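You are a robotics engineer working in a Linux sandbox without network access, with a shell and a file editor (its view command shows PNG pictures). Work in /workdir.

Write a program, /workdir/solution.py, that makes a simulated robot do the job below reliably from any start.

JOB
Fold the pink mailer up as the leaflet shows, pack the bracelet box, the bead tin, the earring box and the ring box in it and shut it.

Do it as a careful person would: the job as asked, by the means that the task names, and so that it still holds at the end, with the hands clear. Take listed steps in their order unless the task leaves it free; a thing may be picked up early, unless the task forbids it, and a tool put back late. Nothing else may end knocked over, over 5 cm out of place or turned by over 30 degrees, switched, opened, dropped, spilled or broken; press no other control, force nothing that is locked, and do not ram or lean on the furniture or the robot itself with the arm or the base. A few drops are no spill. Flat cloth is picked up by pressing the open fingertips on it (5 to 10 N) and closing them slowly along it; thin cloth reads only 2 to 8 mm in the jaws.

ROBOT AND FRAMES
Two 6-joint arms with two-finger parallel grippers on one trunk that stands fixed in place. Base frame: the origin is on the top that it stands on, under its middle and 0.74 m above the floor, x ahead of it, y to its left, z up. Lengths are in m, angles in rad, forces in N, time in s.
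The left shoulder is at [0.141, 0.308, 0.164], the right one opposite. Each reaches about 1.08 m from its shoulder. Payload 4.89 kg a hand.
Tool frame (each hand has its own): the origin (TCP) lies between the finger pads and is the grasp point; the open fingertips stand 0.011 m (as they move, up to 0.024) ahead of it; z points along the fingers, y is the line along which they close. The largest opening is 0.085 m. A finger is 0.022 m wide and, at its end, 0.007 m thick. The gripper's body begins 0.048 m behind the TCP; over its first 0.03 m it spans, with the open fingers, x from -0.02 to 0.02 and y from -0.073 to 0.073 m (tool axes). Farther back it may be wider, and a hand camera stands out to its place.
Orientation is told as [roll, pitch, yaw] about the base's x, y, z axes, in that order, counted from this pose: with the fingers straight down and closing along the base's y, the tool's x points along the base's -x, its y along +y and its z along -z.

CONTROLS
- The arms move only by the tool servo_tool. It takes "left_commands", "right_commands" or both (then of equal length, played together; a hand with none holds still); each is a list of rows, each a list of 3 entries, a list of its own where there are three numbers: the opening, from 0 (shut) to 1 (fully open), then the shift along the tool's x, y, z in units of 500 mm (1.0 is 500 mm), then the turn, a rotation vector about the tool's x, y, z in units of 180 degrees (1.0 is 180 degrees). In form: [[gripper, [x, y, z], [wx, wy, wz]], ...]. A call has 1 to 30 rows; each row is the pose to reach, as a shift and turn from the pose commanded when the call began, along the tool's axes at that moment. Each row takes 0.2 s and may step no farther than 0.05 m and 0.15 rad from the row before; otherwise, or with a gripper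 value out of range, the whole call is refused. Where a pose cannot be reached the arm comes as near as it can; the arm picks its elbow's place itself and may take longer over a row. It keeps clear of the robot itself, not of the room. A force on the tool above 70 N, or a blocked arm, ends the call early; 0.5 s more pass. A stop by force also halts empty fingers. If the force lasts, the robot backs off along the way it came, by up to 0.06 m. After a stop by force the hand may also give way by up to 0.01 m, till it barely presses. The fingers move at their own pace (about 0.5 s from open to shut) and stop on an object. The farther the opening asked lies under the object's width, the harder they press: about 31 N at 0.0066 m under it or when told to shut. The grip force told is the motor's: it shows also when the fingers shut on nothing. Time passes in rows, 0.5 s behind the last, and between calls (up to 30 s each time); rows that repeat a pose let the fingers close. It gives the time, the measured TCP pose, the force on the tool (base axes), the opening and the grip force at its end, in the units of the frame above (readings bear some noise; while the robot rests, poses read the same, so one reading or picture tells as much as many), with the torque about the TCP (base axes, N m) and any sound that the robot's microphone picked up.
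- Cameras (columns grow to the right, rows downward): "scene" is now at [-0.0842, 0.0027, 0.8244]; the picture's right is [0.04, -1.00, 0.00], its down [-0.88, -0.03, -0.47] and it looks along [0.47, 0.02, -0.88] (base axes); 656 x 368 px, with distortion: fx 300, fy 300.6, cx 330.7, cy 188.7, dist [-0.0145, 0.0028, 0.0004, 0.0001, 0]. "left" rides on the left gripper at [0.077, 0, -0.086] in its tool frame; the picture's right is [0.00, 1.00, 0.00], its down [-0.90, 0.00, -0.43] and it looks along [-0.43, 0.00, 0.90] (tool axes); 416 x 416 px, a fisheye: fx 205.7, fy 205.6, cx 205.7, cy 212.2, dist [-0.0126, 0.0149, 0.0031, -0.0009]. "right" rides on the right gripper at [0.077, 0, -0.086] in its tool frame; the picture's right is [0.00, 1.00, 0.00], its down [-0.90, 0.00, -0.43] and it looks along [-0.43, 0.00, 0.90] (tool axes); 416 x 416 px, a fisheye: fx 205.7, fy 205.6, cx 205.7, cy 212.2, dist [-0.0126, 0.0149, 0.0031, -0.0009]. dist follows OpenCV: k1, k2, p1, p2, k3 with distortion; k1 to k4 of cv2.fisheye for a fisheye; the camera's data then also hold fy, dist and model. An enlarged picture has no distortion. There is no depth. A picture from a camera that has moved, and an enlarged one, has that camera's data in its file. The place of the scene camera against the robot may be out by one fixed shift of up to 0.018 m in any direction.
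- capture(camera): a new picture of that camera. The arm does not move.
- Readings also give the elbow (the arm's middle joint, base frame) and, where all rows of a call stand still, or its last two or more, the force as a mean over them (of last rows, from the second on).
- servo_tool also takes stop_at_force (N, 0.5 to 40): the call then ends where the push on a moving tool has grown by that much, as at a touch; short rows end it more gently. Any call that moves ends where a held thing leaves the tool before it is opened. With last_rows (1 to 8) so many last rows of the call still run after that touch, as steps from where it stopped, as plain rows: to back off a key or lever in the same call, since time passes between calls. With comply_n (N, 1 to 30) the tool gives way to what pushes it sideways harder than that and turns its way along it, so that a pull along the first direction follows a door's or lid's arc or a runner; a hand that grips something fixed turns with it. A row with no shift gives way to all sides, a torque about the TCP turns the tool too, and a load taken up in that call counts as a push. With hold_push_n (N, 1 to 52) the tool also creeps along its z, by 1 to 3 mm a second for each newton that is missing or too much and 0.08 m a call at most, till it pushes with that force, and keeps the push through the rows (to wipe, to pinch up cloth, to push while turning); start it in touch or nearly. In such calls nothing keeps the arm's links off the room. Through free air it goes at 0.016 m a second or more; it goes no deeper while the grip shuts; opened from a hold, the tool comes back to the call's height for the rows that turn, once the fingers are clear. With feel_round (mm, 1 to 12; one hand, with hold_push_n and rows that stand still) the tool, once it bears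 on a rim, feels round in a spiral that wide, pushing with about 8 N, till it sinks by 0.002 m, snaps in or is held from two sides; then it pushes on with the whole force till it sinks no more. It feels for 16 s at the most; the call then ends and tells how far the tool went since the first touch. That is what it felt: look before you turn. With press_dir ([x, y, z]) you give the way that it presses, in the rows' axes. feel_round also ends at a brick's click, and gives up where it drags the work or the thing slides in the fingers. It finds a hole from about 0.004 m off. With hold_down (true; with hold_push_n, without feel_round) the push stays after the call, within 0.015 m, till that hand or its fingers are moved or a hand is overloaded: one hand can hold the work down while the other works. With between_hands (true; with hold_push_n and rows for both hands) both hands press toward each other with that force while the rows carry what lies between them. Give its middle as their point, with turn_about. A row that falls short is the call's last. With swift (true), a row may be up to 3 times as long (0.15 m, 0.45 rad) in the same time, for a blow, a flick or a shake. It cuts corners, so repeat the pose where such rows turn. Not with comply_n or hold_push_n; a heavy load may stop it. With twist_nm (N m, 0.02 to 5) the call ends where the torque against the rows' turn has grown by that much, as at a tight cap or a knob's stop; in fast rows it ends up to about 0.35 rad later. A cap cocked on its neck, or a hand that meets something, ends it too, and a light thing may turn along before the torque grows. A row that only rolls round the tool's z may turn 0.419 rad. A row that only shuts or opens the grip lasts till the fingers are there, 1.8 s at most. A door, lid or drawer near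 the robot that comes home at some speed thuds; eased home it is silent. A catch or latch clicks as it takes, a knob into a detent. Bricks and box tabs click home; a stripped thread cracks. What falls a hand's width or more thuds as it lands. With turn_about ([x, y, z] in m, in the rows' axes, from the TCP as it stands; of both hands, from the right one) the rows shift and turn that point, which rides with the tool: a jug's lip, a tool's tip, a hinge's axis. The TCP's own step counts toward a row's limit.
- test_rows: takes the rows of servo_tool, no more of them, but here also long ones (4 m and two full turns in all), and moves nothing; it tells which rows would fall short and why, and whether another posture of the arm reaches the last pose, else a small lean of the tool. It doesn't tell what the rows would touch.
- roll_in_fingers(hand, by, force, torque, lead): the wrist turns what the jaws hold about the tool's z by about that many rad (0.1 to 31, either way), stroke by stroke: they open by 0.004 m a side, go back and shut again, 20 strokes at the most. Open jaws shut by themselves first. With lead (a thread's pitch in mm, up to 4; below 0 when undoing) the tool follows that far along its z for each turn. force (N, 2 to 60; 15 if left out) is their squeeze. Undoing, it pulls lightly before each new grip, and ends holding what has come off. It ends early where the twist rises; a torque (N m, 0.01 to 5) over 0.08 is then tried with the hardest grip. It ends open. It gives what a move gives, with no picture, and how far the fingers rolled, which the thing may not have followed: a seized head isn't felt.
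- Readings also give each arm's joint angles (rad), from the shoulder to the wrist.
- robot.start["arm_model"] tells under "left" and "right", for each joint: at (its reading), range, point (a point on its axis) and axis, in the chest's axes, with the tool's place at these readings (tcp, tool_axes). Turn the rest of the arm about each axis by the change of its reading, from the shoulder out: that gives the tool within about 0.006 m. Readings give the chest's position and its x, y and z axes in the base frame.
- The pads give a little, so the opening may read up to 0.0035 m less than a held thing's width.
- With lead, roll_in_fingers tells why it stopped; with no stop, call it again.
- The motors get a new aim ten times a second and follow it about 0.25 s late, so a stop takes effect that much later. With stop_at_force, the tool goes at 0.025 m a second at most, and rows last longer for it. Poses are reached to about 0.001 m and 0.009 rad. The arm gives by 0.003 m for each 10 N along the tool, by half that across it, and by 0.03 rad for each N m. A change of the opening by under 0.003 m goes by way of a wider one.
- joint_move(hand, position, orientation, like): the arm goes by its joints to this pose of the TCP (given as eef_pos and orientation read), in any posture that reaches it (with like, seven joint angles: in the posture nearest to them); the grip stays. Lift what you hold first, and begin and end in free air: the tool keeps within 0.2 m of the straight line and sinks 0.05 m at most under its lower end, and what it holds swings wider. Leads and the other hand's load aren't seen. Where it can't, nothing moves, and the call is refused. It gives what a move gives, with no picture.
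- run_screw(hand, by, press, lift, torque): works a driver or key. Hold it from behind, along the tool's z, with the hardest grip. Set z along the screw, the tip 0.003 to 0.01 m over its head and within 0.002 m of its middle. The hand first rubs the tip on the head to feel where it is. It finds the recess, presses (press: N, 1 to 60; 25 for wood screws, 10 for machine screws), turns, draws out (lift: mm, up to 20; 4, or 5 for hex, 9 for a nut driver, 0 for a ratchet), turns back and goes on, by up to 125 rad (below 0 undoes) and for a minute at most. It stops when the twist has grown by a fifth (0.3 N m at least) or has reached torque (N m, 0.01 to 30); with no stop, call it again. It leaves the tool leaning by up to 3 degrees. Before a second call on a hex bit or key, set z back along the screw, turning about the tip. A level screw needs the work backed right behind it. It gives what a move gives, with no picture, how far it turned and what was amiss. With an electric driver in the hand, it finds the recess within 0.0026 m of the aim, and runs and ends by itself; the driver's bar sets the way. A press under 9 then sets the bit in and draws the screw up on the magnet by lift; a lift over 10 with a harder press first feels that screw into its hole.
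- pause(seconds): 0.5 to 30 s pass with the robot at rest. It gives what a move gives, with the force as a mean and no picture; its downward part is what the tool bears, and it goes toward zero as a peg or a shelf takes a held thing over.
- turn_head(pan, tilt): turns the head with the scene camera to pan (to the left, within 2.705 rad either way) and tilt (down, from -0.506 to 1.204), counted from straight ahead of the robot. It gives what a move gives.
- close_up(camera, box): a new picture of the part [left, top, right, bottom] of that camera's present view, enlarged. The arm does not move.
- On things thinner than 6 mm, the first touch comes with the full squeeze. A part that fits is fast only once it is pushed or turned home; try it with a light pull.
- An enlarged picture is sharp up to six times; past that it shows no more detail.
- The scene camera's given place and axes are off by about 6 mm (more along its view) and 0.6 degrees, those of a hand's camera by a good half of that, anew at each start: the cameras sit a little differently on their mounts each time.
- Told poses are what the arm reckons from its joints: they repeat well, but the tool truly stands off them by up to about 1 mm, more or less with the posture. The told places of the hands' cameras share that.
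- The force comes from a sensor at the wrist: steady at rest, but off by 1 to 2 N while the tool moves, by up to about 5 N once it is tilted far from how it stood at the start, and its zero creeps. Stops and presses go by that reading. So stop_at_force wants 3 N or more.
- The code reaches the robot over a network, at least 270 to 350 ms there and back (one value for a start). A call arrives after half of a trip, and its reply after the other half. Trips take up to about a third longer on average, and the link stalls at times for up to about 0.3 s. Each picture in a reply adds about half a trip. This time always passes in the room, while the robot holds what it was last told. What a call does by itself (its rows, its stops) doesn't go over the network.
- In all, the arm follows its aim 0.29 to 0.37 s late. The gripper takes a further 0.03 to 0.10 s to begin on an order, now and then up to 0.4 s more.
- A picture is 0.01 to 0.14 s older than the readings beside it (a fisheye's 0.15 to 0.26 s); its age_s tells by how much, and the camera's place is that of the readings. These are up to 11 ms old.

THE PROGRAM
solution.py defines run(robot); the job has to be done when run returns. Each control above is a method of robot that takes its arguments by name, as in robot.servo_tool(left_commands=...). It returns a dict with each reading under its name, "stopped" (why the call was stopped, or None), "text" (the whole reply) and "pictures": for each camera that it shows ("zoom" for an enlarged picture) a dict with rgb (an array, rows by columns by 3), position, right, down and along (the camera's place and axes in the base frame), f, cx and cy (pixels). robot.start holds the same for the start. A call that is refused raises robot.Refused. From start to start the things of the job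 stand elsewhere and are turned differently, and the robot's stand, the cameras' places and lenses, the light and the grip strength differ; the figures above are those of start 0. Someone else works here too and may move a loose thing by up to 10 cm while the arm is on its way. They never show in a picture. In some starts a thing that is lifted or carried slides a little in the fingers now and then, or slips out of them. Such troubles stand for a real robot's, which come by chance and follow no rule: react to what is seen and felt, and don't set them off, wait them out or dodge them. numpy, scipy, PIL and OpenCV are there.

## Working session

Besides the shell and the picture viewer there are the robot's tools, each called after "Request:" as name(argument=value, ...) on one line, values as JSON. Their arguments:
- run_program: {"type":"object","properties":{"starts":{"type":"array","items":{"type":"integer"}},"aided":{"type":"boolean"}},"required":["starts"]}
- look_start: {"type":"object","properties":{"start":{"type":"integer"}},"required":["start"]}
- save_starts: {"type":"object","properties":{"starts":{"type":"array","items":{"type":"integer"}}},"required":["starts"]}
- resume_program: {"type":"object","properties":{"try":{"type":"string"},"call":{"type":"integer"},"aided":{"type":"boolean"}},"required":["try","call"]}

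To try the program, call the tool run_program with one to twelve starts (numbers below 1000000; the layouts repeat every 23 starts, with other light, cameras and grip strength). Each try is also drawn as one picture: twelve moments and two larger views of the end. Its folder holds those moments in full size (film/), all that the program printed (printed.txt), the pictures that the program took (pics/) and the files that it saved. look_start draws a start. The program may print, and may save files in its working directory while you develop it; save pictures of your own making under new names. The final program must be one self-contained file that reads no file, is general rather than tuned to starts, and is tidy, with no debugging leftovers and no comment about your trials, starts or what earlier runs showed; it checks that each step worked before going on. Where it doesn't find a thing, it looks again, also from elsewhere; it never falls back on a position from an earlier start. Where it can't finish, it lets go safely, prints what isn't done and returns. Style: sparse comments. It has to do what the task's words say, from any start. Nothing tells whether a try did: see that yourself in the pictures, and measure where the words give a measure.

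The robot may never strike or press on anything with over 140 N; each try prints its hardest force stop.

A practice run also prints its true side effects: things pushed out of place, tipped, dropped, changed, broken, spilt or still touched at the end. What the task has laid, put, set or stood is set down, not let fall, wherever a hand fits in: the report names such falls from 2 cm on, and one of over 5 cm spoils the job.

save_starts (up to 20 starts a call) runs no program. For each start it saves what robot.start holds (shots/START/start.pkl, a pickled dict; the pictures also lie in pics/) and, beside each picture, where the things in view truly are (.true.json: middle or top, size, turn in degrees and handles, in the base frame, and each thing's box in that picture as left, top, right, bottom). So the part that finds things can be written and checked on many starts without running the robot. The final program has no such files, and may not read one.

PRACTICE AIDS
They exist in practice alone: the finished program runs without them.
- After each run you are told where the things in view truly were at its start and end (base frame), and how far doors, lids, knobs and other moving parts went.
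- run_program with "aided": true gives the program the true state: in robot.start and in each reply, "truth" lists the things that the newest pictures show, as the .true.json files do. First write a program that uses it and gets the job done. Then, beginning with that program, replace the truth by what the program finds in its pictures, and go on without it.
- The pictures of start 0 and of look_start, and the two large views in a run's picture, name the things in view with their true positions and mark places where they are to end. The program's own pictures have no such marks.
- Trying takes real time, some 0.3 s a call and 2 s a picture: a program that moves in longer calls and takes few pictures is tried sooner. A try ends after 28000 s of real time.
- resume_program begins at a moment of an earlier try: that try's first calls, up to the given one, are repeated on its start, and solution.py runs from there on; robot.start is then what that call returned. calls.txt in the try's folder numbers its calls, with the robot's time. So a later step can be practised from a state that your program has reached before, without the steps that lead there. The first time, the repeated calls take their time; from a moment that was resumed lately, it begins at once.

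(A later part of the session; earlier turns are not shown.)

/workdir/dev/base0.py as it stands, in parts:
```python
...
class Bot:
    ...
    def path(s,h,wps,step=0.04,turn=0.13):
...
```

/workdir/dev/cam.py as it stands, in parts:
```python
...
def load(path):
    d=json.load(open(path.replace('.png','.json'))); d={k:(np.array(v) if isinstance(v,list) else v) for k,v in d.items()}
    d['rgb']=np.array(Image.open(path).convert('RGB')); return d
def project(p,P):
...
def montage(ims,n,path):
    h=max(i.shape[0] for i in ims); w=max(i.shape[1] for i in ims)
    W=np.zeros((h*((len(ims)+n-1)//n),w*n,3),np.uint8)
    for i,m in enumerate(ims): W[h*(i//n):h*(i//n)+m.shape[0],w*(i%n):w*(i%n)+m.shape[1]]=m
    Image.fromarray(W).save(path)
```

Request:
run_program(starts=[12])

```text
start 12: the program ran to its end; ended at 15 s after 13 calls; force stops 0; side effects: none; picture: runs/006_start12/film.png
truly, at the start (base frame, m): pink mailer middle [0.247, -0.132, 0.001], turned 93.0 degrees; bracelet box middle [0.273, 0.222, 0.016], turned -104.0 degrees; pink mailer inside top [0.243, -0.133, 0.002], turned 93.0 degrees; bead tin middle [0.198, 0.238, 0.017], turned -107.0 degrees; earring box middle [0.12, 0.255, 0.017], turned -98.0 degrees; ring box middle [0.042, 0.273, 0.017], turned -106.0 degrees; pink mailer right front ear middle [0.327, -0.02, 0.001], turned to -0.0 degrees (shut 90.0, open 0.0); pink mailer front wall middle [0.334, -0.128, 0.001], turned to 0.0 degrees (shut 90.0, open 0.0); pink mailer right outer wall middle [0.242, -0.016, 0.001], turned to -0.0 degrees (shut 90.0, open 0.0); pink mailer right wall top middle [0.24, 0.018, 0.001], turned to 0.0 degrees (shut 90.0, open 0.0); pink mailer left front ear middle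 [0.338, -0.236, 0.001], turned to -0.0 degrees (shut 90.0, open 0.0); pink mailer right inner wall middle [0.239, 0.051, 0.001], turned to 0.0 degrees (shut 90.0, open 0.0); pink mailer left outer wall middle [0.253, -0.249, 0.001], turned to -0.0 degrees (shut 90.0, open 0.0); pink mailer right back ear middle [0.157, -0.028, 0.001], turned to 0.0 degrees (shut 90.0, open 0.0); pink mailer back wall middle [0.16, -0.137, 0.001], turned to -0.0 degrees (shut 90.0, open 0.0); pink mailer left wall top middle [0.255, -0.283, 0.001], turned to 0.0 degrees (shut 90.0, open 0.0)
truly, at the end (base frame, m): pink mailer middle [0.247, -0.132, 0.001], turned 93.0 degrees; bracelet box middle [0.273, 0.222, 0.016], turned -104.0 degrees; pink mailer inside top [0.243, -0.133, 0.002], turned 93.0 degrees; bead tin middle [0.198, 0.238, 0.017], turned -107.0 degrees; earring box middle [0.12, 0.255, 0.017], turned -98.0 degrees; ring box middle [0.042, 0.273, 0.017], turned -106.0 degrees; pink mailer right front ear middle [0.327, -0.02, 0.001], turned to -0.0 degrees (shut 90.0, open 0.0); pink mailer front wall middle [0.334, -0.128, 0.001], turned to 0.0 degrees (shut 90.0, open 0.0); pink mailer right outer wall middle [0.242, -0.016, 0.001], turned to -0.0 degrees (shut 90.0, open 0.0); pink mailer right wall top middle [0.24, 0.018, 0.001], turned to 0.0 degrees (shut 90.0, open 0.0); pink mailer left front ear middle [0.338, -0.236, 0.001], turned to -0.0 degrees (shut 90.0, open 0.0); pink mailer right inner wall middle [0.239, 0.051, 0.001], turned to 0.0 degrees (shut 90.0, open 0.0); pink mailer left outer wall middle [0.253, -0.249, 0.001], turned to -0.0 degrees (shut 90.0, open 0.0); pink mailer right back ear middle [0.157, -0.028, 0.001], turned to 0.0 degrees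 (shut 90.0, open 0.0); pink mailer back wall middle [0.16, -0.137, 0.001], turned to -0.0 degrees (shut 90.0, open 0.0); pink mailer left wall top middle [0.255, -0.283, 0.001], turned to 0.0 degrees (shut 90.0, open 0.0)
truly, parts that move: pink mailer right front ear turns from 90 (shut) to 0 (open) degrees: -0 at the start, -0 to -0 on the way, -0 at the end; pink mailer front wall turns from 90 (shut) to 0 (open) degrees: 0 at the start, 0 to 0 on the way, 0 at the end; pink mailer right outer wall turns from 90 (shut) to 0 (open) degrees: -0 at the start, -0 to -0 on the way, -0 at the end; pink mailer right wall top turns from 90 (shut) to 0 (open) degrees: 0 at the start, 0 to 0 on the way, 0 at the end; pink mailer left front ear turns from 90 (shut) to 0 (open) degrees: -0 at the start, -0 to -0 on the way, -0 at the end; pink mailer right inner wall turns from 90 (shut) to 0 (open) degrees: 0 at the start, 0 to 0 on the way, 0 at the end; pink mailer left outer wall turns from 90 (shut) to 0 (open) degrees: -0 at the start, -0 to -0 on the way, -0 at the end; pink mailer right back ear turns from 90 (shut) to 0 (open) degrees: 0 at the start, 0 to 0 on the way, 0 at the end
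```

```bash
cd /workdir; d=$(ls -d runs/* | tail -1); ls $d $d/pics; cat $d/log.txt | grep -v -e torque -e force -e chest -e elbow; python3 -c "
import sys,glob; sys.path.insert(0,'dev')
from cam import *
fs=sorted(glob.glob('$d/pics/*zoom.png'))
montage([cv2.resize(load(f)['rgb'],None,fx=1.5,fy=1.5) for f in fs],2,'m1.png')
"
```

```text
runs/006_start12:
calls.txt
film
film.png
log.txt
pics
printed.txt
solution.py

runs/006_start12/pics:
000_left.json
000_left.png
000_right.json
000_right.png
000_scene.json
000_scene.png
008_zoom.json
008_zoom.png
010_zoom.json
010_zoom.png
013_zoom.json
013_zoom.png
015_zoom.json
015_zoom.png
right hand would fall short: row 3, 4, 5, 6, 7 (row 3: the arm would meet the robot's body; short by 0.046 m and 0.0 rad; no clear posture reaches the last pose from here; it does with the tool turned by [-0.524, 0.0, 0.0] rad about the base axes)
-0.1 right hand would fall short: row 8, 9, 10, 11, 12 (row 8: the arm would meet the robot's body; short by 0.016 m and 0.0 rad; another posture of the arm reaches the last pose)
-0.14 every row is in reach
-0.18 every row is in reach
-0.22 right hand would fall short: row 4, 5, 6, 7, 8, 9, 10, 11, 12 (row 4: the arm would meet the robot's body; short by 0.033 m and 0.0 rad; another posture of the arm reaches the last pose)
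6.506800174713135
10.423628807067871
15.130345821380615
clock: 9.5
left_eef_pos: [0.4796, 0.2202, 0.2494]
left_orientation: [0.0, 1.279, 1.571]
left_grip_width: 0.0853
left_joint angles: [-0.4, -0.01, 0.0, 2.089, 1.164, 0.49, 0.595]
right_eef_pos: [0.4797, -0.0299, 0.1602]
right_orientation: [0.0, 0.0, 1.571]
right_grip_width: 0.0
right_joint angles: [0.513, 0.251, 0.0, 1.778, 2.03, 1.571, -1.059]
right joints allow a turn about the tool's z of: [4.014, -1.92]
head pan, tilt: [0.391, 1.129]
17.480676412582397
23.440260887145996
25.365191221237183
29.87797999382019
clock: 14.7
left_eef_pos: [0.4796, 0.2202, 0.2494]
left_orientation: [0.0, 1.279, 1.571]
left_grip_width: 0.0853
left_joint angles: [-0.4, -0.01, 0.0, 2.089, 1.164, 0.49, 0.595]
right_eef_pos: [0.4797, -0.0299, 0.1601]
right_orientation: [0.0, 0.0, 1.571]
right_grip_width: 0.034
right_joint angles: [0.513, 0.251, 0.0, 1.778, 2.03, 1.571, -1.058]
right joints allow a turn about the tool's z of: [4.014, -1.92]
head pan, tilt: [0.391, 1.129]
```

View /workdir/m1.png

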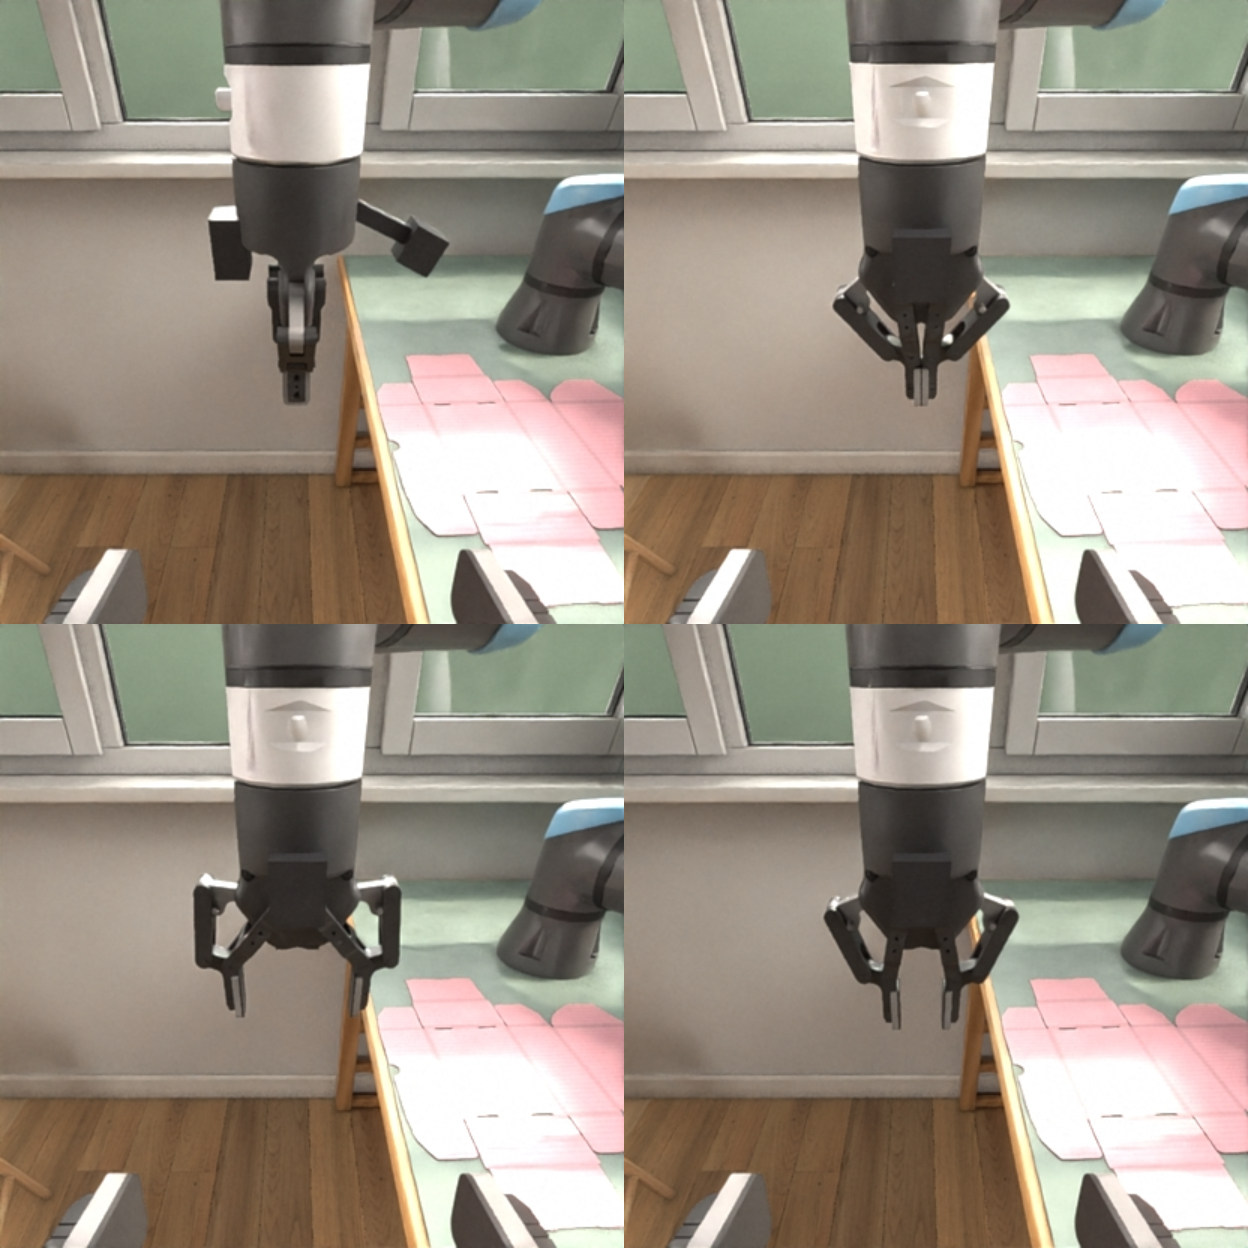

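```bash
cd /workdir; python3 -c "
import mujoco; print(mujoco.__version__)
m=mujoco.MjModel.from_xml_string('<mujoco><worldbody><body><freejoint/><geom size=\".1\"/></body></worldbody></mujoco>'); d=mujoco.MjData(m); mujoco.mj_step(m,d); print(d.qpos)
try:
    r=mujoco.Renderer(m); print('render ok')
except Exception as e: print('no render',e)
"; python3 -c "
import scipy,cv2,numpy; print(scipy.__version__,cv2.__version__,numpy.__version__)"; for g in egl osmesa; do MUJOCO_GL=$g python3 -c "
import mujoco
m=mujoco.MjModel.from_xml_string('<mujoco/>'); r=mujoco.Renderer(m); print('ok')" 2>&1 | tail -1; done
```

```text
3.10.0
[ 0.000e+00  0.000e+00 -3.924e-05  1.000e+00  0.000e+00  0.000e+00
  0.000e+00]
no render an OpenGL platform library has not been loaded into this process, this most likely means that a valid OpenGL context has not been created before mjr_makeContext was called
1.16.1 4.12.0 2.3.5
AttributeError: 'NoneType' object has no attribute 'eglQueryString'
  warnings.warn(message, GLFWError)
  warnings.warn(message, GLFWError)
```

```bash
cd /workdir; python3 -c "
import sys,glob; sys.path.insert(0,'dev')
from cam import *
fs=sorted(glob.glob('runs/006_start12/pics/*zoom.png'))
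out=[]
for f in fs[:3]:
    p=load(f); res=0.0004
    xs=np.arange(0.11,-0.11,-res); zs=np.arange(0.24,-0.04,-res)
    Z,X=np.meshgrid(zs,xs,indexing='ij'); uv=project(p,np.stack([X+0.4797,np.full_like(X,-0.03+0.008),Z+0.1602],-1)).astype(np.float32)
    im=cv2.remap(p['rgb'],uv[...,0],uv[...,1],cv2.INTER_CUBIC); im=(255*(im/255.)**0.6).astype(np.uint8)
    for gz in range(-40,240,10):
        for gx in range(-110,110,10):
            cv2.circle(im,(int(round((110-gx)/0.4)),int(round((240-gz)/0.4))),2 if gx%50==0 and gz%50==0 else 1,(255,0,0) if gx==0 or gz==0 else (0,160,255),-1)
    out.append(im)
montage(out,3,'m1.png')
"
```

```text
(no output)
```

View /workdir/m1.png

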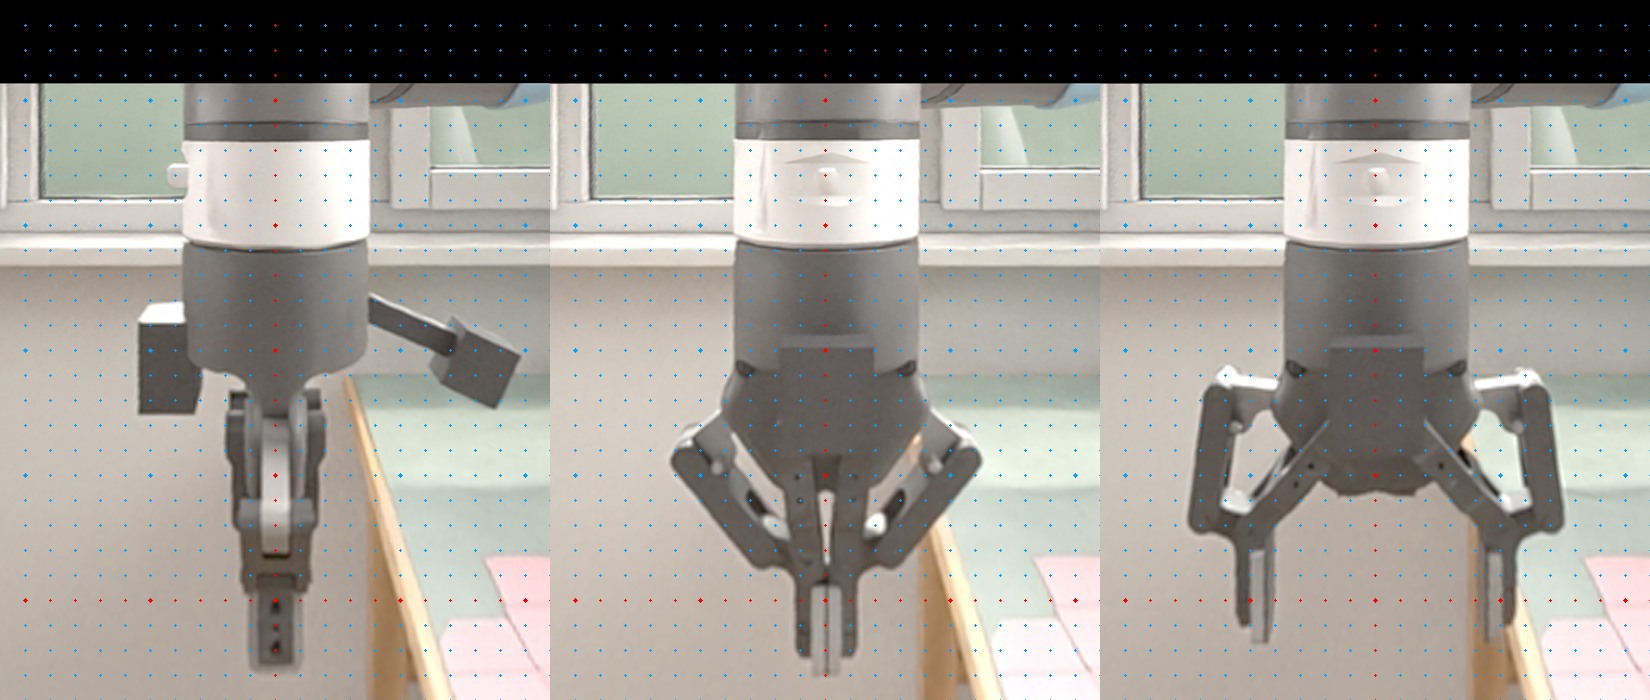

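```bash
cd /workdir; python3 -c "
import pickle,numpy as np
from scipy.spatial.transform import Rotation as Rot
np.set_printoptions(precision=4,suppress=True,linewidth=200)
for st in (0,9):
  s=pickle.load(open(f'shots/{st}/start.pkl','rb'))
  for h in ('left','right'):
    m=s['arm_model'][h]; P=np.array(m['point']+[m['tcp']]); A=np.array(m['axis']); T=np.array(m['tool_axes']).T
    for j in range(7):
        if j==2: continue
        R=Rot.from_rotvec(-A[j]*m['at'][j]).as_matrix()
        P[j+1:]=(P[j+1:]-P[j])@R.T+P[j]; A[j+1:]=A[j+1:]@R.T; T=R@T
    print(h); print(np.c_[P[:7],A][[0,1,3,4,5,6]]); print(P[7],T.T.ravel())
"
```

```text
left
[[ 0.06    0.42    0.      0.      0.     -1.    ]
 [ 0.06    0.282   0.     -0.0001  1.      0.    ]
 [ 0.0599  0.413   0.425  -0.0001  1.     -0.    ]
 [ 0.06    0.413   0.817   0.0001 -1.     -0.    ]
 [ 0.06    0.2859  0.817   1.      0.0001  0.    ]
 [ 0.16    0.186   0.8169 -0.0001  1.      0.0001]]
[0.16   0.0439 0.817 ] [-1.     -0.0001  0.     -0.      0.0001 -1.      0.0001 -1.     -0.0001]
right
[[ 0.06   -0.42    0.      0.      0.      1.    ]
 [ 0.06   -0.282   0.     -0.      1.      0.    ]
 [ 0.06   -0.413   0.425  -0.      1.     -0.    ]
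 [ 0.0599 -0.413   0.817   0.     -1.     -0.    ]
 [ 0.06   -0.286   0.817  -1.     -0.     -0.0001]
 [ 0.16   -0.186   0.817   0.      1.      0.0001]]
[ 0.16  -0.044  0.817] [-1.      0.     -0.0003 -0.0002 -0.0001  1.      0.      1.      0.0001]
left
[[ 0.06    0.42    0.      0.      0.     -1.    ]
 [ 0.06    0.282   0.      0.      1.      0.    ]
 [ 0.0601  0.413   0.425   0.      1.     -0.    ]
 [ 0.06    0.413   0.817  -0.     -1.     -0.    ]
 [ 0.06    0.286   0.817   1.     -0.     -0.0002]
 [ 0.16    0.186   0.817   0.0001  1.     -0.    ]]
[0.16   0.0439 0.817 ] [-1.      0.0001  0.0002 -0.0002 -0.     -1.     -0.0001 -1.      0.    ]
right
[[ 0.06   -0.42    0.      0.      0.      1.    ]
 [ 0.06   -0.282   0.      0.0001  1.      0.    ]
 [ 0.06   -0.413   0.425   0.0001  1.     -0.    ]
 [ 0.06   -0.413   0.8169 -0.0001 -1.      0.    ]
 [ 0.0601 -0.2861  0.8169 -1.      0.0001 -0.    ]
 [ 0.16   -0.1861  0.817   0.0001  1.     -0.0001]]
[ 0.16  -0.044  0.817] [-1.      0.0001 -0.     -0.      0.0001  1.      0.0001  1.     -0.0001]
```

```bash
cd /workdir; cat > dev/kin.py <<'E'
import numpy as np, cv2
from scipy.spatial.transform import Rotation as Rot

HANDS = ('left', 'right')
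DOWN = np.diag([-1., 1., -1.])
X, Y, Z = np.eye(3)
MIRROR = np.diag([1., -1., 1.])
ARM_BASE = np.array([0.06, -0.42, 0.164])
TOOL_ZERO = np.array([[-1., 0, 0], [0, 0, 1], [0, 1, 0]])
Q_MIN = np.array([-2.967, -1.658, 0.035, -1.152, -2.967, -3.054])
Q_MAX = np.array([2.967, 1.955, 2.862, 4.765, 2.967, 3.054])


def rx(a):
    c, s = np.cos(a), np.sin(a)
    return np.array([[1, 0, 0], [0, c, -s], [0, s, c]])


def ry(a):
    c, s = np.cos(a), np.sin(a)
    return np.array([[c, 0, s], [0, 1, 0], [-s, 0, c]])


def rz(a):
    c, s = np.cos(a), np.sin(a)
    return np.array([[c, -s, 0], [s, c, 0], [0, 0, 1]])


def wrap(a):
    return (a + np.pi) % (2 * np.pi) - np.pi


def frame(z, x):
    z = np.asarray(z, float) / np.linalg.norm(z)
    x = np.asarray(x, float) - z * np.dot(x, z)
    x /= np.linalg.norm(x)
    return np.column_stack([x, np.cross(z, x), z])


def arm_chain(hand, q):
    """Frames of the six links and the tool pose; the left arm mirrors the right."""
    R1 = rz(q[0])
    R2 = R1 @ ry(q[1])
    R3 = R2 @ ry(q[2])
    R4 = R3 @ ry(-q[3])
    R5 = R4 @ rx(-q[4])
    R6 = R5 @ ry(q[5]) @ TOOL_ZERO
    shoulder = ARM_BASE + 0.138 * R1[:, 1]
    elbow = ARM_BASE + 0.007 * R1[:, 1] + 0.425 * R2[:, 2]
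    wrist1 = elbow + 0.392 * R3[:, 2] + 0.127 * R1[:, 1]
    wrist2 = wrist1 + 0.1 * R4[:, 0]
    points = [ARM_BASE, shoulder, elbow, wrist1, wrist2, wrist2 + 0.242 * R6[:, 2]]
    frames = [R1, R2, R3, R4, R5, R6]
    if hand == 'left':
        return [MIRROR @ p for p in points], [MIRROR @ R @ MIRROR for R in frames]
    return points, frames


def forward(hand, q):
    points, frames = arm_chain(hand, q)
    return points[-1], frames[-1]


def inverse(hand, p, R, flip=False):
    """Joint angles in the elbow-up posture, or None where there are none."""
    if hand == 'left':
        p, R = MIRROR @ p, MIRROR @ R @ MIRROR
    w = p - 0.242 * R[:, 2] - ARM_BASE
    r = np.hypot(w[0], w[1])
    if r < 0.136:
        return None
    q1 = np.arctan2(w[1], w[0]) - np.arcsin(0.134 / r)
    w, R = rz(-q1) @ w, rz(-q1) @ R
    s = -1 if flip else 1
    q5 = s * np.arccos(np.clip(R[1, 2], -1, 1))
    phi = np.arctan2(-s * R[0, 2], -s * R[2, 2])
    if flip:
        phi %= 2 * np.pi
    a, b = w[0] - 0.1 * np.cos(phi), w[2] + 0.1 * np.sin(phi)
    c = (a * a + b * b - 0.425 ** 2 - 0.392 ** 2) / (2 * 0.425 * 0.392)
    if abs(c) > 1:
        return None
    q3 = np.arccos(c)
    q2 = np.arctan2(a, b) - np.arctan2(0.392 * np.sin(q3), 0.425 + 0.392 * c)
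    E = (ry(phi) @ rx(-q5)).T @ R @ TOOL_ZERO.T
    return np.array([q1, q2, q3, q2 + q3 - phi, q5, np.arctan2(E[0, 2], E[0, 0])])
E
python3 -c "
import sys; sys.path.insert(0,'dev')
from kin import *
import pickle
np.set_printoptions(precision=3,suppress=True)
s=pickle.load(open('shots/0/start.pkl','rb'))
for h in HANDS:
    q=np.delete(s[h+'_joint angles'],2); p,R=forward(h,q); print(p,s[h+'_eef_pos'],R.ravel(),inverse(h,p,R),q,inverse(h,p,R,True))
print(forward('left',[-0.4,-0.01,2.089,1.164,0.49,0.595]), frame([0,-1,-0.3],[0,0,1]))
"
cat > dev/bot0.py <<'E'
import time
LOG=open('log.txt','w')
def log(*a): print(*a,file=LOG,flush=True)
np.set_printoptions(precision=1,suppress=True,linewidth=200)
TIP=0.024
class Bot:
    def __init__(s,robot):
        s.r=robot; s.last=robot.start; s.cmd={}; s.grip={}; s.t0=time.time(); s.T={}
        if 'left_eef_pos' not in s.last: s.last=robot.pause(seconds=0.5)
        for h in HANDS:
            s.cmd[h]=s.pose(h); s.grip[h]=min(1,s.last[h+'_grip_width']/0.085)
            if s.grip[h]<0.05: s.grip[h]=0.
        s.note(s.last)
    def note(s,r):
        s.seen={t['name']:t for t in r.get('truth',[])}; s.T.update(s.seen)
        if 'pink mailer' in s.T:
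            m=s.T['pink mailer']; s.c=np.array(m['centre'][:2]+[0]); s.Rm=rz(np.radians(m['yaw']))
    def M(s,x,y,z): return s.c+s.Rm@np.array([x,y,z])/1000
    def show(s,tag=''):
        ab=lambda n:''.join(w[0] for w in n.split()[2:])
        m=s.T.get('pink mailer',{})
        r=s.last
        log(tag,'t=%.0f/%.0f'%(r['clock'],time.time()-s.t0),m.get('centre'),m.get('yaw'),m.get('tilt'),' '.join('%s=%.0f'%(ab(n),t['now']) for n,t in sorted(s.seen.items()) if 'now' in t),
            '|',*['%s %s F%s'%(h[0],s.Rm.T@(s.pose(h)[0]+TIP*s.pose(h)[1][:,2]-s.c)*1000,s.Rm.T@r[h+'_wrist_force']) for h in HANDS])
        for l in r['text'].split('\n'):
            if not any(l.startswith(k) for k in ('clock','left_','right_','chest','head','left joints','right joints')): log('    >',l)
    def pose(s,h):
        return np.array(s.last[h+'_eef_pos']), Rot.from_euler('xyz',s.last[h+'_orientation']).as_matrix()@DOWN
    def path(s,h,wps,step,turn):
        p,R=s.cmd[h]; g=s.grip[h]; out=[]
        for w in wps:
            Q=R if len(w)<2 or w[1] is None else w[1]; g2=g if len(w)<3 or w[2] is None else w[2]
            q=p if w[0] is None else np.asarray(w[0],float)-TIP*Q[:,2]
            rv=Rot.from_matrix(R.T@Q).as_rotvec()
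            if np.linalg.norm(rv)>1.0:
                qa,qb=inverse(h,p,R),inverse(h,q,Q)
                Rs=[forward(h,qa+(qb-qa)*u)[1] for u in np.linspace(0,1,200)]
                ang=sum(np.linalg.norm(Rot.from_matrix(a.T@b).as_rotvec()) for a,b in zip(Rs,Rs[1:]))
                n=int(np.ceil(max(np.linalg.norm(q-p)/step,1.1*ang/turn)))
                for i in range(1,n+1): out.append((p+(q-p)*i/n,forward(h,qa+(qb-qa)*i/n)[1],g2))
            else:
                n=max(1,int(np.ceil(max(np.linalg.norm(q-p)/step,np.linalg.norm(rv)/turn)-1e-6)))
                for i in range(1,n+1): out.append((p+(q-p)*i/n,R@Rot.from_rotvec(rv*i/n).as_matrix(),g2))
            p,R,g=q,Q,g2
        return out
    def rows(s,h,P):
        p,R=s.cmd[h]
        return [[float(g),(R.T@(q-p)/0.5).tolist(),(Rot.from_matrix(R.T@Q).as_rotvec()/np.pi).tolist()] for q,Q,g in P]
    def go(s,tag='',left=None,right=None,step=0.04,turn=0.13,**kw):
        P={h:s.path(h,w,step,turn) for h,w in (('left',left),('right',right)) if w}
        n=max(len(v) for v in P.values())
        for h in P: P[h]+= [P[h][-1]]*(n-len(P[h]))
        i=0
        while i<n:
            k=min(30,n-i)
            for h in P:
                for j in range(k):
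                    if np.linalg.norm(Rot.from_matrix(s.cmd[h][1].T@P[h][i+j][1]).as_rotvec())>2.6: k=j; break
            r=s.r.servo_tool(**{h+'_commands':s.rows(h,P[h][i:i+k]) for h in P},**kw); s.last=r; s.note(r)
            for h in P:
                q,Q,g=P[h][i+k-1]; s.grip[h]=g
                s.cmd[h]=(q,Q)
                m=s.pose(h)
                if r['stopped'] or 'hold_push_n' in kw or 'out of reach' in r['text']: s.cmd[h]=m
            i+=k
            if r['stopped'] or 'out of reach' in r['text']: break
        s.show(tag)
        return r
    def wait(s,t,tag='wait'):
        s.last=s.r.pause(seconds=t); s.note(s.last); s.show(tag)
    def zoom(s,pts,cam='scene'):
        r=s.r.close_up(camera=cam,box=pts); s.note(r); s.show('zoom')
    def snap(s,cam):
        r=s.r.capture(camera=cam); s.note(r); s.show('snap')
E
cat > dev/e.py <<'E'
def run(robot):
    b=Bot(robot); M=b.M; Rm=b.Rm
    Rr=Rm@frame([0.35,0,-1],[0,1,0]); Rl=Rm@frame([0,0,-1],[0,-1,0])
    b.go('above',right=[(M(-65,25,120),Rr,0),(M(-65,25,12),)],left=[(M(50,-135,150),Rl,0),(M(50,-135,10),)])
    b.go('touch r',right=[(M(-65,25,-5),)],step=0.002,stop_at_force=8)
    b.go('touch l',left=[(M(50,-135,-5),)],step=0.002,stop_at_force=3)
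    b.wait(0.5)
    z0=(b.pose('left')[0][2]-TIP)*1000
    b.go('up',left=[(M(50,-135,z0+1.0),)])
    b.go('in',left=[(M(50,-118-11+1,z0+1.0),)],step=0.002)
    def arc(a,r): 
        a=np.radians(a); return (M(50,-56-r*np.cos(a)-11,z0+1+r*np.sin(a)),)
    for a0 in (0,15,30,45):
        b.go('arc %d'%(a0+15),left=[arc(a,61) for a in np.linspace(a0+3,a0+15,5)])
    b.go('to 90',left=[(M(50,-56-11,45),)],step=0.01)
    b.go('back',left=[(M(50,-130,45),)],step=0.02)
    b.wait(5)
    b.snap('scene')
E
cat dev/kin.py dev/bot0.py dev/e.py > solution.py
```

```text
[0.461 0.543 0.307] [0.4608, 0.5433, 0.3075] [-1.  0. -0. -0.  1.  0.  0.  0. -1.] [-0.623 -0.222  1.868  1.646  1.571 -0.623] [-0.623 -0.222  1.868  1.646  1.571 -0.623] [-0.623  0.253  1.386 -1.503 -1.571  2.519]
[ 0.561 -0.021  0.322] [0.5613, -0.0211, 0.3221] [-1.    -0.002  0.003 -0.002  1.    -0.001 -0.003 -0.001 -1.   ] [0.463 0.321 1.258 1.581 1.573 0.461] [0.463 0.321 1.258 1.581 1.573 0.461] None
(array([0.48, 0.22, 0.25]), array([[-0.001, -1.   ,  0.   ],
       [-0.287,  0.   , -0.958],
       [ 0.958, -0.001, -0.287]])) [[ 0.    -1.     0.   ]
 [-0.287 -0.    -0.958]
 [ 0.958  0.    -0.287]]
```

Request:
run_program(starts=[12], aided=true)

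```text
start 12: the program ran to its end; ended at 79 s after 21 calls; force stops 0; side effects: none; picture: runs/007_start12/film.png
truly, at the start (base frame, m): pink mailer middle [0.247, -0.132, 0.001], turned 93.0 degrees; bracelet box middle [0.273, 0.222, 0.016], turned -104.0 degrees; pink mailer inside top [0.243, -0.133, 0.002], turned 93.0 degrees; bead tin middle [0.198, 0.238, 0.017], turned -107.0 degrees; earring box middle [0.12, 0.255, 0.017], turned -98.0 degrees; ring box middle [0.042, 0.273, 0.017], turned -106.0 degrees; pink mailer right front ear middle [0.327, -0.02, 0.001], turned to -0.0 degrees (shut 90.0, open 0.0); pink mailer front wall middle [0.334, -0.128, 0.001], turned to 0.0 degrees (shut 90.0, open 0.0); pink mailer right outer wall middle [0.242, -0.016, 0.001], turned to -0.0 degrees (shut 90.0, open 0.0); pink mailer right wall top middle [0.24, 0.018, 0.001], turned to 0.0 degrees (shut 90.0, open 0.0); pink mailer left front ear middle [0.338, -0.236, 0.001], turned to -0.0 degrees (shut 90.0, open 0.0); pink mailer right inner wall middle [0.239, 0.051, 0.001], turned to 0.0 degrees (shut 90.0, open 0.0); pink mailer left outer wall middle [0.253, -0.249, 0.001], turned to -0.0 degrees (shut 90.0, open 0.0); pink mailer right back ear middle [0.157, -0.028, 0.001], turned to 0.0 degrees (shut 90.0, open 0.0); pink mailer back wall middle [0.16, -0.137, 0.001], turned to -0.0 degrees (shut 90.0, open 0.0); pink mailer left wall top middle [0.255, -0.283, 0.001], turned to 0.0 degrees (shut 90.0, open 0.0)
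truly, at the end (base frame, m): pink mailer middle [0.247, -0.132, 0.001], turned 93.0 degrees; bracelet box middle [0.273, 0.222, 0.016], turned -104.0 degrees; pink mailer inside top [0.243, -0.133, 0.002], turned 93.0 degrees; bead tin middle [0.198, 0.238, 0.017], turned -107.0 degrees; earring box middle [0.12, 0.255, 0.017], turned -98.0 degrees; ring box middle [0.042, 0.273, 0.017], turned -106.0 degrees; pink mailer front wall middle [0.334, -0.128, 0.001], turned to 0.0 degrees (shut 90.0, open 0.0); pink mailer right front ear middle [0.327, -0.02, 0.001], turned to -0.0 degrees (shut 90.0, open 0.0); pink mailer left outer wall middle [0.253, -0.249, 0.001], turned to -0.0 degrees (shut 90.0, open 0.0); pink mailer left back ear middle [0.167, -0.244, 0.001], turned to 0.0 degrees (shut 90.0, open 0.0); pink mailer left wall top middle [0.255, -0.283, 0.001], turned to 0.0 degrees (shut 90.0, open 0.0); pink mailer back wall middle [0.16, -0.137, 0.001], turned to -0.0 degrees (shut 90.0, open 0.0); pink mailer left inner wall middle [0.256, -0.315, 0.001], turned to 0.0 degrees (shut 90.0, open 0.0); pink mailer left front ear middle [0.338, -0.236, 0.001], turned to -0.0 degrees (shut 90.0, open 0.0); pink mailer right outer wall middle [0.242, -0.016, 0.001], turned to -0.0 degrees (shut 90.0, open 0.0); pink mailer right wall top middle [0.24, 0.018, 0.001], turned to 0.0 degrees (shut 90.0, open 0.0)
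truly, parts that move: pink mailer right front ear turns from 90 (shut) to 0 (open) degrees: -0 at the start, -0 to -0 on the way, -0 at the end; pink mailer front wall turns from 90 (shut) to 0 (open) degrees: 0 at the start, 0 to 0 on the way, 0 at the end; pink mailer right outer wall turns from 90 (shut) to 0 (open) degrees: -0 at the start, -0 to -0 on the way, -0 at the end; pink mailer right wall top turns from 90 (shut) to 0 (open) degrees: 0 at the start, 0 to 0 on the way, 0 at the end; pink mailer left front ear turns from 90 (shut) to 0 (open) degrees: -0 at the start, -0 to -0 on the way, -0 at the end; pink mailer right inner wall turns from 90 (shut) to 0 (open) degrees: 0 at the start, 0 to 0 on the way, 0 at the end; pink mailer left outer wall turns from 90 (shut) to 0 (open) degrees: -0 at the start, -0 to -0 on the way, -0 at the end; pink mailer right back ear turns from 90 (shut) to 0 (open) degrees: 0 at the start, 0 to 0 on the way, 0 at the end
```

```bash
cd /workdir; d=$(ls -d runs/* | tail -1); cat $d/log.txt
```

```text
above t=3/3 [0.247, -0.132, 0.001] 93.0 0 bw=-0 fw=0 lbe=0 lfe=-0 liw=0 llw=0 low=-0 lwt=0 l=-0 rbe=0 | l [ 451.8 -202.2  189.8] F[0.4 0.5 0.6] r [-65.3  24.8  86.9] F[0.3 1.4 0. ]
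    > right hand out of reach, approached as far as the arm can: row 10 (row 10: the arm would meet the robot's body; short by 0.003 m and 0.0 rad)
touch r t=4/6 [0.247, -0.132, 0.001] 93.0 0 bw=-0 fw=0 lbe=0 lfe=-0 liw=0 llw=0 low=-0 lwt=0 l=-0 rbe=0 | l [ 451.8 -202.2  189.8] F[0.7 0.9 0. ] r [-65.3  24.6  86.8] F[0.3 1.7 0.2]
    > right hand out of reach, approached as far as the arm can: row 2 (row 2: the arm would meet the robot's body; short by 0.004 m and 0.0 rad)
touch l t=57/74 [0.247, -0.132, 0.001] 93.0 0 bw=-0 fw=0 lbe=0 lfe=-0 liw=0 low=-0 lwt=0 rfe=-0 row=-0 rwt=0 | l [  57.6 -135.4   -0.5] F[ 0.1 -0.3  0.8] r [-65.3  24.7  86.8] F[ 0.2  1.1 -0.4]
    > stopped in row 14 (left hand): the force on the tool changed by as much as was asked; the commanded pose now lies on the row's line, as far along as the tool got
wait t=58/76 [0.247, -0.132, 0.001] 93.0 0 bw=-0 fw=0 lbe=0 lfe=-0 liw=0 low=-0 lwt=0 rfe=-0 row=-0 rwt=0 | l [  57.8 -135.6   -0.5] F[-0.  -0.4  0.7] r [-65.3  24.7  86.8] F[-0.1  0.9 -0.4]
up t=59/77 [0.247, -0.132, 0.001] 93.0 0 bw=-0 fw=0 lbe=0 lfe=-0 liw=0 low=-0 lwt=0 rfe=-0 row=-0 rwt=0 | l [  50.3 -134.9    0.5] F[ 0.3  0.7 -0.3] r [-65.3  24.7  86.8] F[-0.   1.  -0.5]
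in t=61/80 [0.247, -0.132, 0.001] 93.0 0 bw=-0 fw=0 lbe=0 lfe=-0 liw=0 low=-0 lwt=0 rfe=-0 row=-0 rwt=0 | l [  50.2 -128.5    0.2] F[ 0.1 -0.9 -0.4] r [-65.3  24.7  86.8] F[-0.   1.1 -0.4]
arc 15 t=63/82 [0.247, -0.132, 0.001] 93.0 0 bw=-0 fw=0 lbe=0 lfe=-0 liw=0 low=-0 lwt=0 rfe=-0 row=-0 rwt=0 | l [  50.5 -126.5   16.4] F[-0.3  0.5 -0.5] r [-65.3  24.7  86.8] F[-0.1  1.4 -0.2]
arc 30 t=65/84 [0.247, -0.132, 0.001] 93.0 0 bw=-0 fw=0 lbe=0 lfe=-0 liw=0 low=-0 lwt=0 rfe=-0 row=-0 rwt=0 | l [  50.2 -120.3   31.2] F[0.1 0.2 0. ] r [-65.3  24.7  86.8] F[-0.3  1.1 -0.1]
arc 45 t=67/89 [0.247, -0.132, 0.001] 93.0 0 bw=-0 fw=0 lbe=0 lfe=-0 liw=0 low=-0 lwt=0 rfe=-0 row=-0 rwt=0 | l [  50.6 -110.2   43.4] F[ 0.1 -0.2  0.1] r [-65.3  24.7  86.8] F[-0.2  1.3 -0.1]
arc 60 t=69/92 [0.247, -0.132, 0.001] 93.0 0 bw=-0 fw=0 lbe=0 lfe=-0 liw=0 low=-0 lwt=0 rfe=-0 row=-0 rwt=0 | l [ 50.4 -97.5  53.6] F[ 0.6 -0.4 -0.1] r [-65.3  24.7  86.8] F[-0.1  1.3  0. ]
to 90 t=71/95 [0.247, -0.132, 0.001] 93.0 0 bw=-0 fw=0 lbe=0 lfe=-0 liw=0 low=-0 lwt=0 rfe=-0 row=-0 rwt=0 | l [ 50.3 -67.4  45.4] F[ 0.6 -0.3  0.3] r [-65.3  24.7  86.8] F[-0.1  1.2 -0.3]
back t=73/98 [0.247, -0.132, 0.001] 93.0 0 bw=-0 fw=0 lbe=0 lfe=-0 liw=0 low=-0 lwt=0 rfe=-0 row=-0 rwt=0 | l [  50.4 -130.    45.3] F[-0.5  0.5 -0.8] r [-65.3  24.6  86.8] F[-0.   1.2  0. ]
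wait t=79/104 [0.247, -0.132, 0.001] 93.0 0 bw=-0 fw=0 lbe=0 lfe=-0 liw=0 low=-0 lwt=0 rfe=-0 row=-0 rwt=0 | l [  50.3 -130.1   45.4] F[-0.4  0.7 -0.7] r [-65.3  24.6  86.8] F[0.1 1.2 0. ]
snap t=79/110 [0.247, -0.132, 0.001] 93.0 0 bw=-0 fw=0 lbe=0 lfe=-0 liw=0 low=-0 lwt=0 rfe=-0 row=-0 rwt=0 | l [  50.3 -130.1   45.4] F[-0.4  0.7 -0.7] r [-65.3  24.6  86.8] F[0.1 1.2 0. ]
```

```bash
cd /workdir; cat > dev/e.py <<'E'
def run(robot):
    b=Bot(robot); M=b.M; Rm=b.Rm
    R=frame([0,0,-1],[-1,0,0]); R=ry(0.43)@R
    b.go('away',right=[([0.45,-0.45,0.25],DOWN)],left=[([0.45,0.3,0.25],DOWN)])
    for pts in ([(-230,-130),(0,-130),(-230,0),(0,0)],[(230,-130),(0,-130),(230,0),(0,0)],[(-230,130),(0,130),(-230,0),(0,0)],[(-150,120),(150,120),(-150,290),(150,290)]):
        pic=robot.start['pictures']['scene']; P=np.array([M(x,y,0) for x,y in pts])-pic['position']
        u=P@pic['right']/(P@pic['along'])*pic['f']+pic['cx']; v=P@pic['down']/(P@pic['along'])*pic['f']+pic['cy']
        b.zoom([int(u.min()),int(v.min()),int(u.max()),int(v.max())])
E
cat dev/kin.py dev/bot0.py dev/e.py > solution.py
```

```text
(no output)
```

Request:
run_program(starts=[2], aided=true)

```text
start 2: the program ran to its end; ended at 6 s after 5 calls; force stops 0; side effects: none; picture: runs/008_start2/film.png
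truly, at the start (base frame, m): pink mailer middle [0.246, -0.152, 0.001], turned 81.0 degrees; bracelet box middle [0.286, 0.389, 0.016], turned -20.0 degrees; pink mailer inside top [0.242, -0.151, 0.002], turned 81.0 degrees; bead tin middle [0.262, 0.316, 0.017], turned -23.0 degrees; earring box middle [0.237, 0.24, 0.017], turned -14.0 degrees; ring box middle [0.212, 0.164, 0.017], turned -22.0 degrees; pink mailer right front ear middle [0.347, -0.058, 0.001], turned to -0.0 degrees (shut 90.0, open 0.0); pink mailer right inner wall middle [0.274, 0.029, 0.001], turned to 0.0 degrees (shut 90.0, open 0.0); pink mailer right wall top middle [0.269, -0.003, 0.001], turned to 0.0 degrees (shut 90.0, open 0.0); pink mailer right outer wall middle [0.264, -0.036, 0.001], turned to -0.0 degrees (shut 90.0, open 0.0); pink mailer front wall middle [0.331, -0.165, 0.001], turned to 0.0 degrees (shut 90.0, open 0.0); order tray middle [0.248, 0.273, 0.006], turned -18.0 degrees; pink mailer right back ear middle [0.178, -0.032, 0.001], turned to 0.0 degrees (shut 90.0, open 0.0); pink mailer left front ear middle [0.313, -0.272, 0.001], turned to -0.0 degrees (shut 90.0, open 0.0); pink mailer back wall middle [0.16, -0.138, 0.001], turned to -0.0 degrees (shut 90.0, open 0.0)
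truly, at the end (base frame, m): pink mailer middle [0.246, -0.152, 0.001], turned 81.0 degrees; bracelet box middle [0.286, 0.389, 0.016], turned -20.0 degrees; pink mailer inside top [0.242, -0.151, 0.002], turned 81.0 degrees; bead tin middle [0.262, 0.316, 0.017], turned -23.0 degrees; earring box middle [0.237, 0.24, 0.017], turned -14.0 degrees; ring box middle [0.212, 0.164, 0.017], turned -22.0 degrees; order tray middle [0.248, 0.273, 0.006], turned -18.0 degrees; pink mailer left front ear middle [0.313, -0.272, 0.001], turned to -0.0 degrees (shut 90.0, open 0.0); pink mailer left inner wall middle [0.217, -0.333, 0.001], turned to 0.0 degrees (shut 90.0, open 0.0); pink mailer left wall top middle [0.222, -0.3, 0.001], turned to 0.0 degrees (shut 90.0, open 0.0); pink mailer left outer wall middle [0.227, -0.267, 0.001], turned to -0.0 degrees (shut 90.0, open 0.0); pink mailer front wall middle [0.331, -0.165, 0.001], turned to 0.0 degrees (shut 90.0, open 0.0); pink mailer right inner wall middle [0.274, 0.029, 0.001], turned to 0.0 degrees (shut 90.0, open 0.0); pink mailer right wall top middle [0.269, -0.003, 0.001], turned to 0.0 degrees (shut 90.0, open 0.0)
truly, parts that move: pink mailer right front ear turns from 90 (shut) to 0 (open) degrees: -0 at the start, -0 to -0 on the way, -0 at the end; pink mailer right inner wall turns from 90 (shut) to 0 (open) degrees: 0 at the start, 0 to 0 on the way, 0 at the end; pink mailer right wall top turns from 90 (shut) to 0 (open) degrees: 0 at the start, 0 to 0 on the way, 0 at the end; pink mailer right outer wall turns from 90 (shut) to 0 (open) degrees: -0 at the start, -0 to -0 on the way, -0 at the end; pink mailer front wall turns from 90 (shut) to 0 (open) degrees: 0 at the start, 0 to 0 on the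 way, 0 at the end; pink mailer right back ear turns from 90 (shut) to 0 (open) degrees: 0 at the start, 0 to 0 on the way, 0 at the end; pink mailer left front ear turns from 90 (shut) to 0 (open) degrees: -0 at the start, -0 to -0 on the way, -0 at the end; pink mailer back wall turns from 90 (shut) to 0 (open) degrees: -0 at the start, -0 to -0 on the way, -0 at the end
```

```bash
cd /workdir; d=$(ls -d runs/* | tail -1); python3 -c "
import sys,glob; sys.path.insert(0,'dev')
from cam import *; from kin import *
fs=sorted(glob.glob('$d/pics/*zoom.png'))
res=0.3
xs=np.arange(-230,230,res); ys=np.arange(300,-130,-res)
Xg,Yg=np.meshgrid(xs,ys); P=np.stack([Xg,Yg,0*Xg+2],-1)/1000@rz(np.radians(81)).T+[0.246,-0.152,0]
out=np.zeros(Xg.shape+(3,),np.uint8)
for f in fs[::-1]:
    p=load(f); uv=project(p,P).astype(np.float32); im=cv2.remap(p['rgb'],uv[...,0],uv[...,1],cv2.INTER_CUBIC)
    ok=(uv[...,0]>2)&(uv[...,0]<653)&(uv[...,1]>2)&(uv[...,1]<370); out[ok]=im[ok]
np.save('dev/ortho.npy',out)
for gy in range(-130,300,10):
    for gx in range(-230,230,10):
        cv2.circle(out,(int(round((gx+230)/res)),int(round((300-gy)/res))),2 if gx%50==0 and gy%50==0 else 1,(255,0,0) if gx==0 or gy==0 else (0,0,255),-1)
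Image.fromarray(out).save('m1.png')
"
```

```text
(no output)
```

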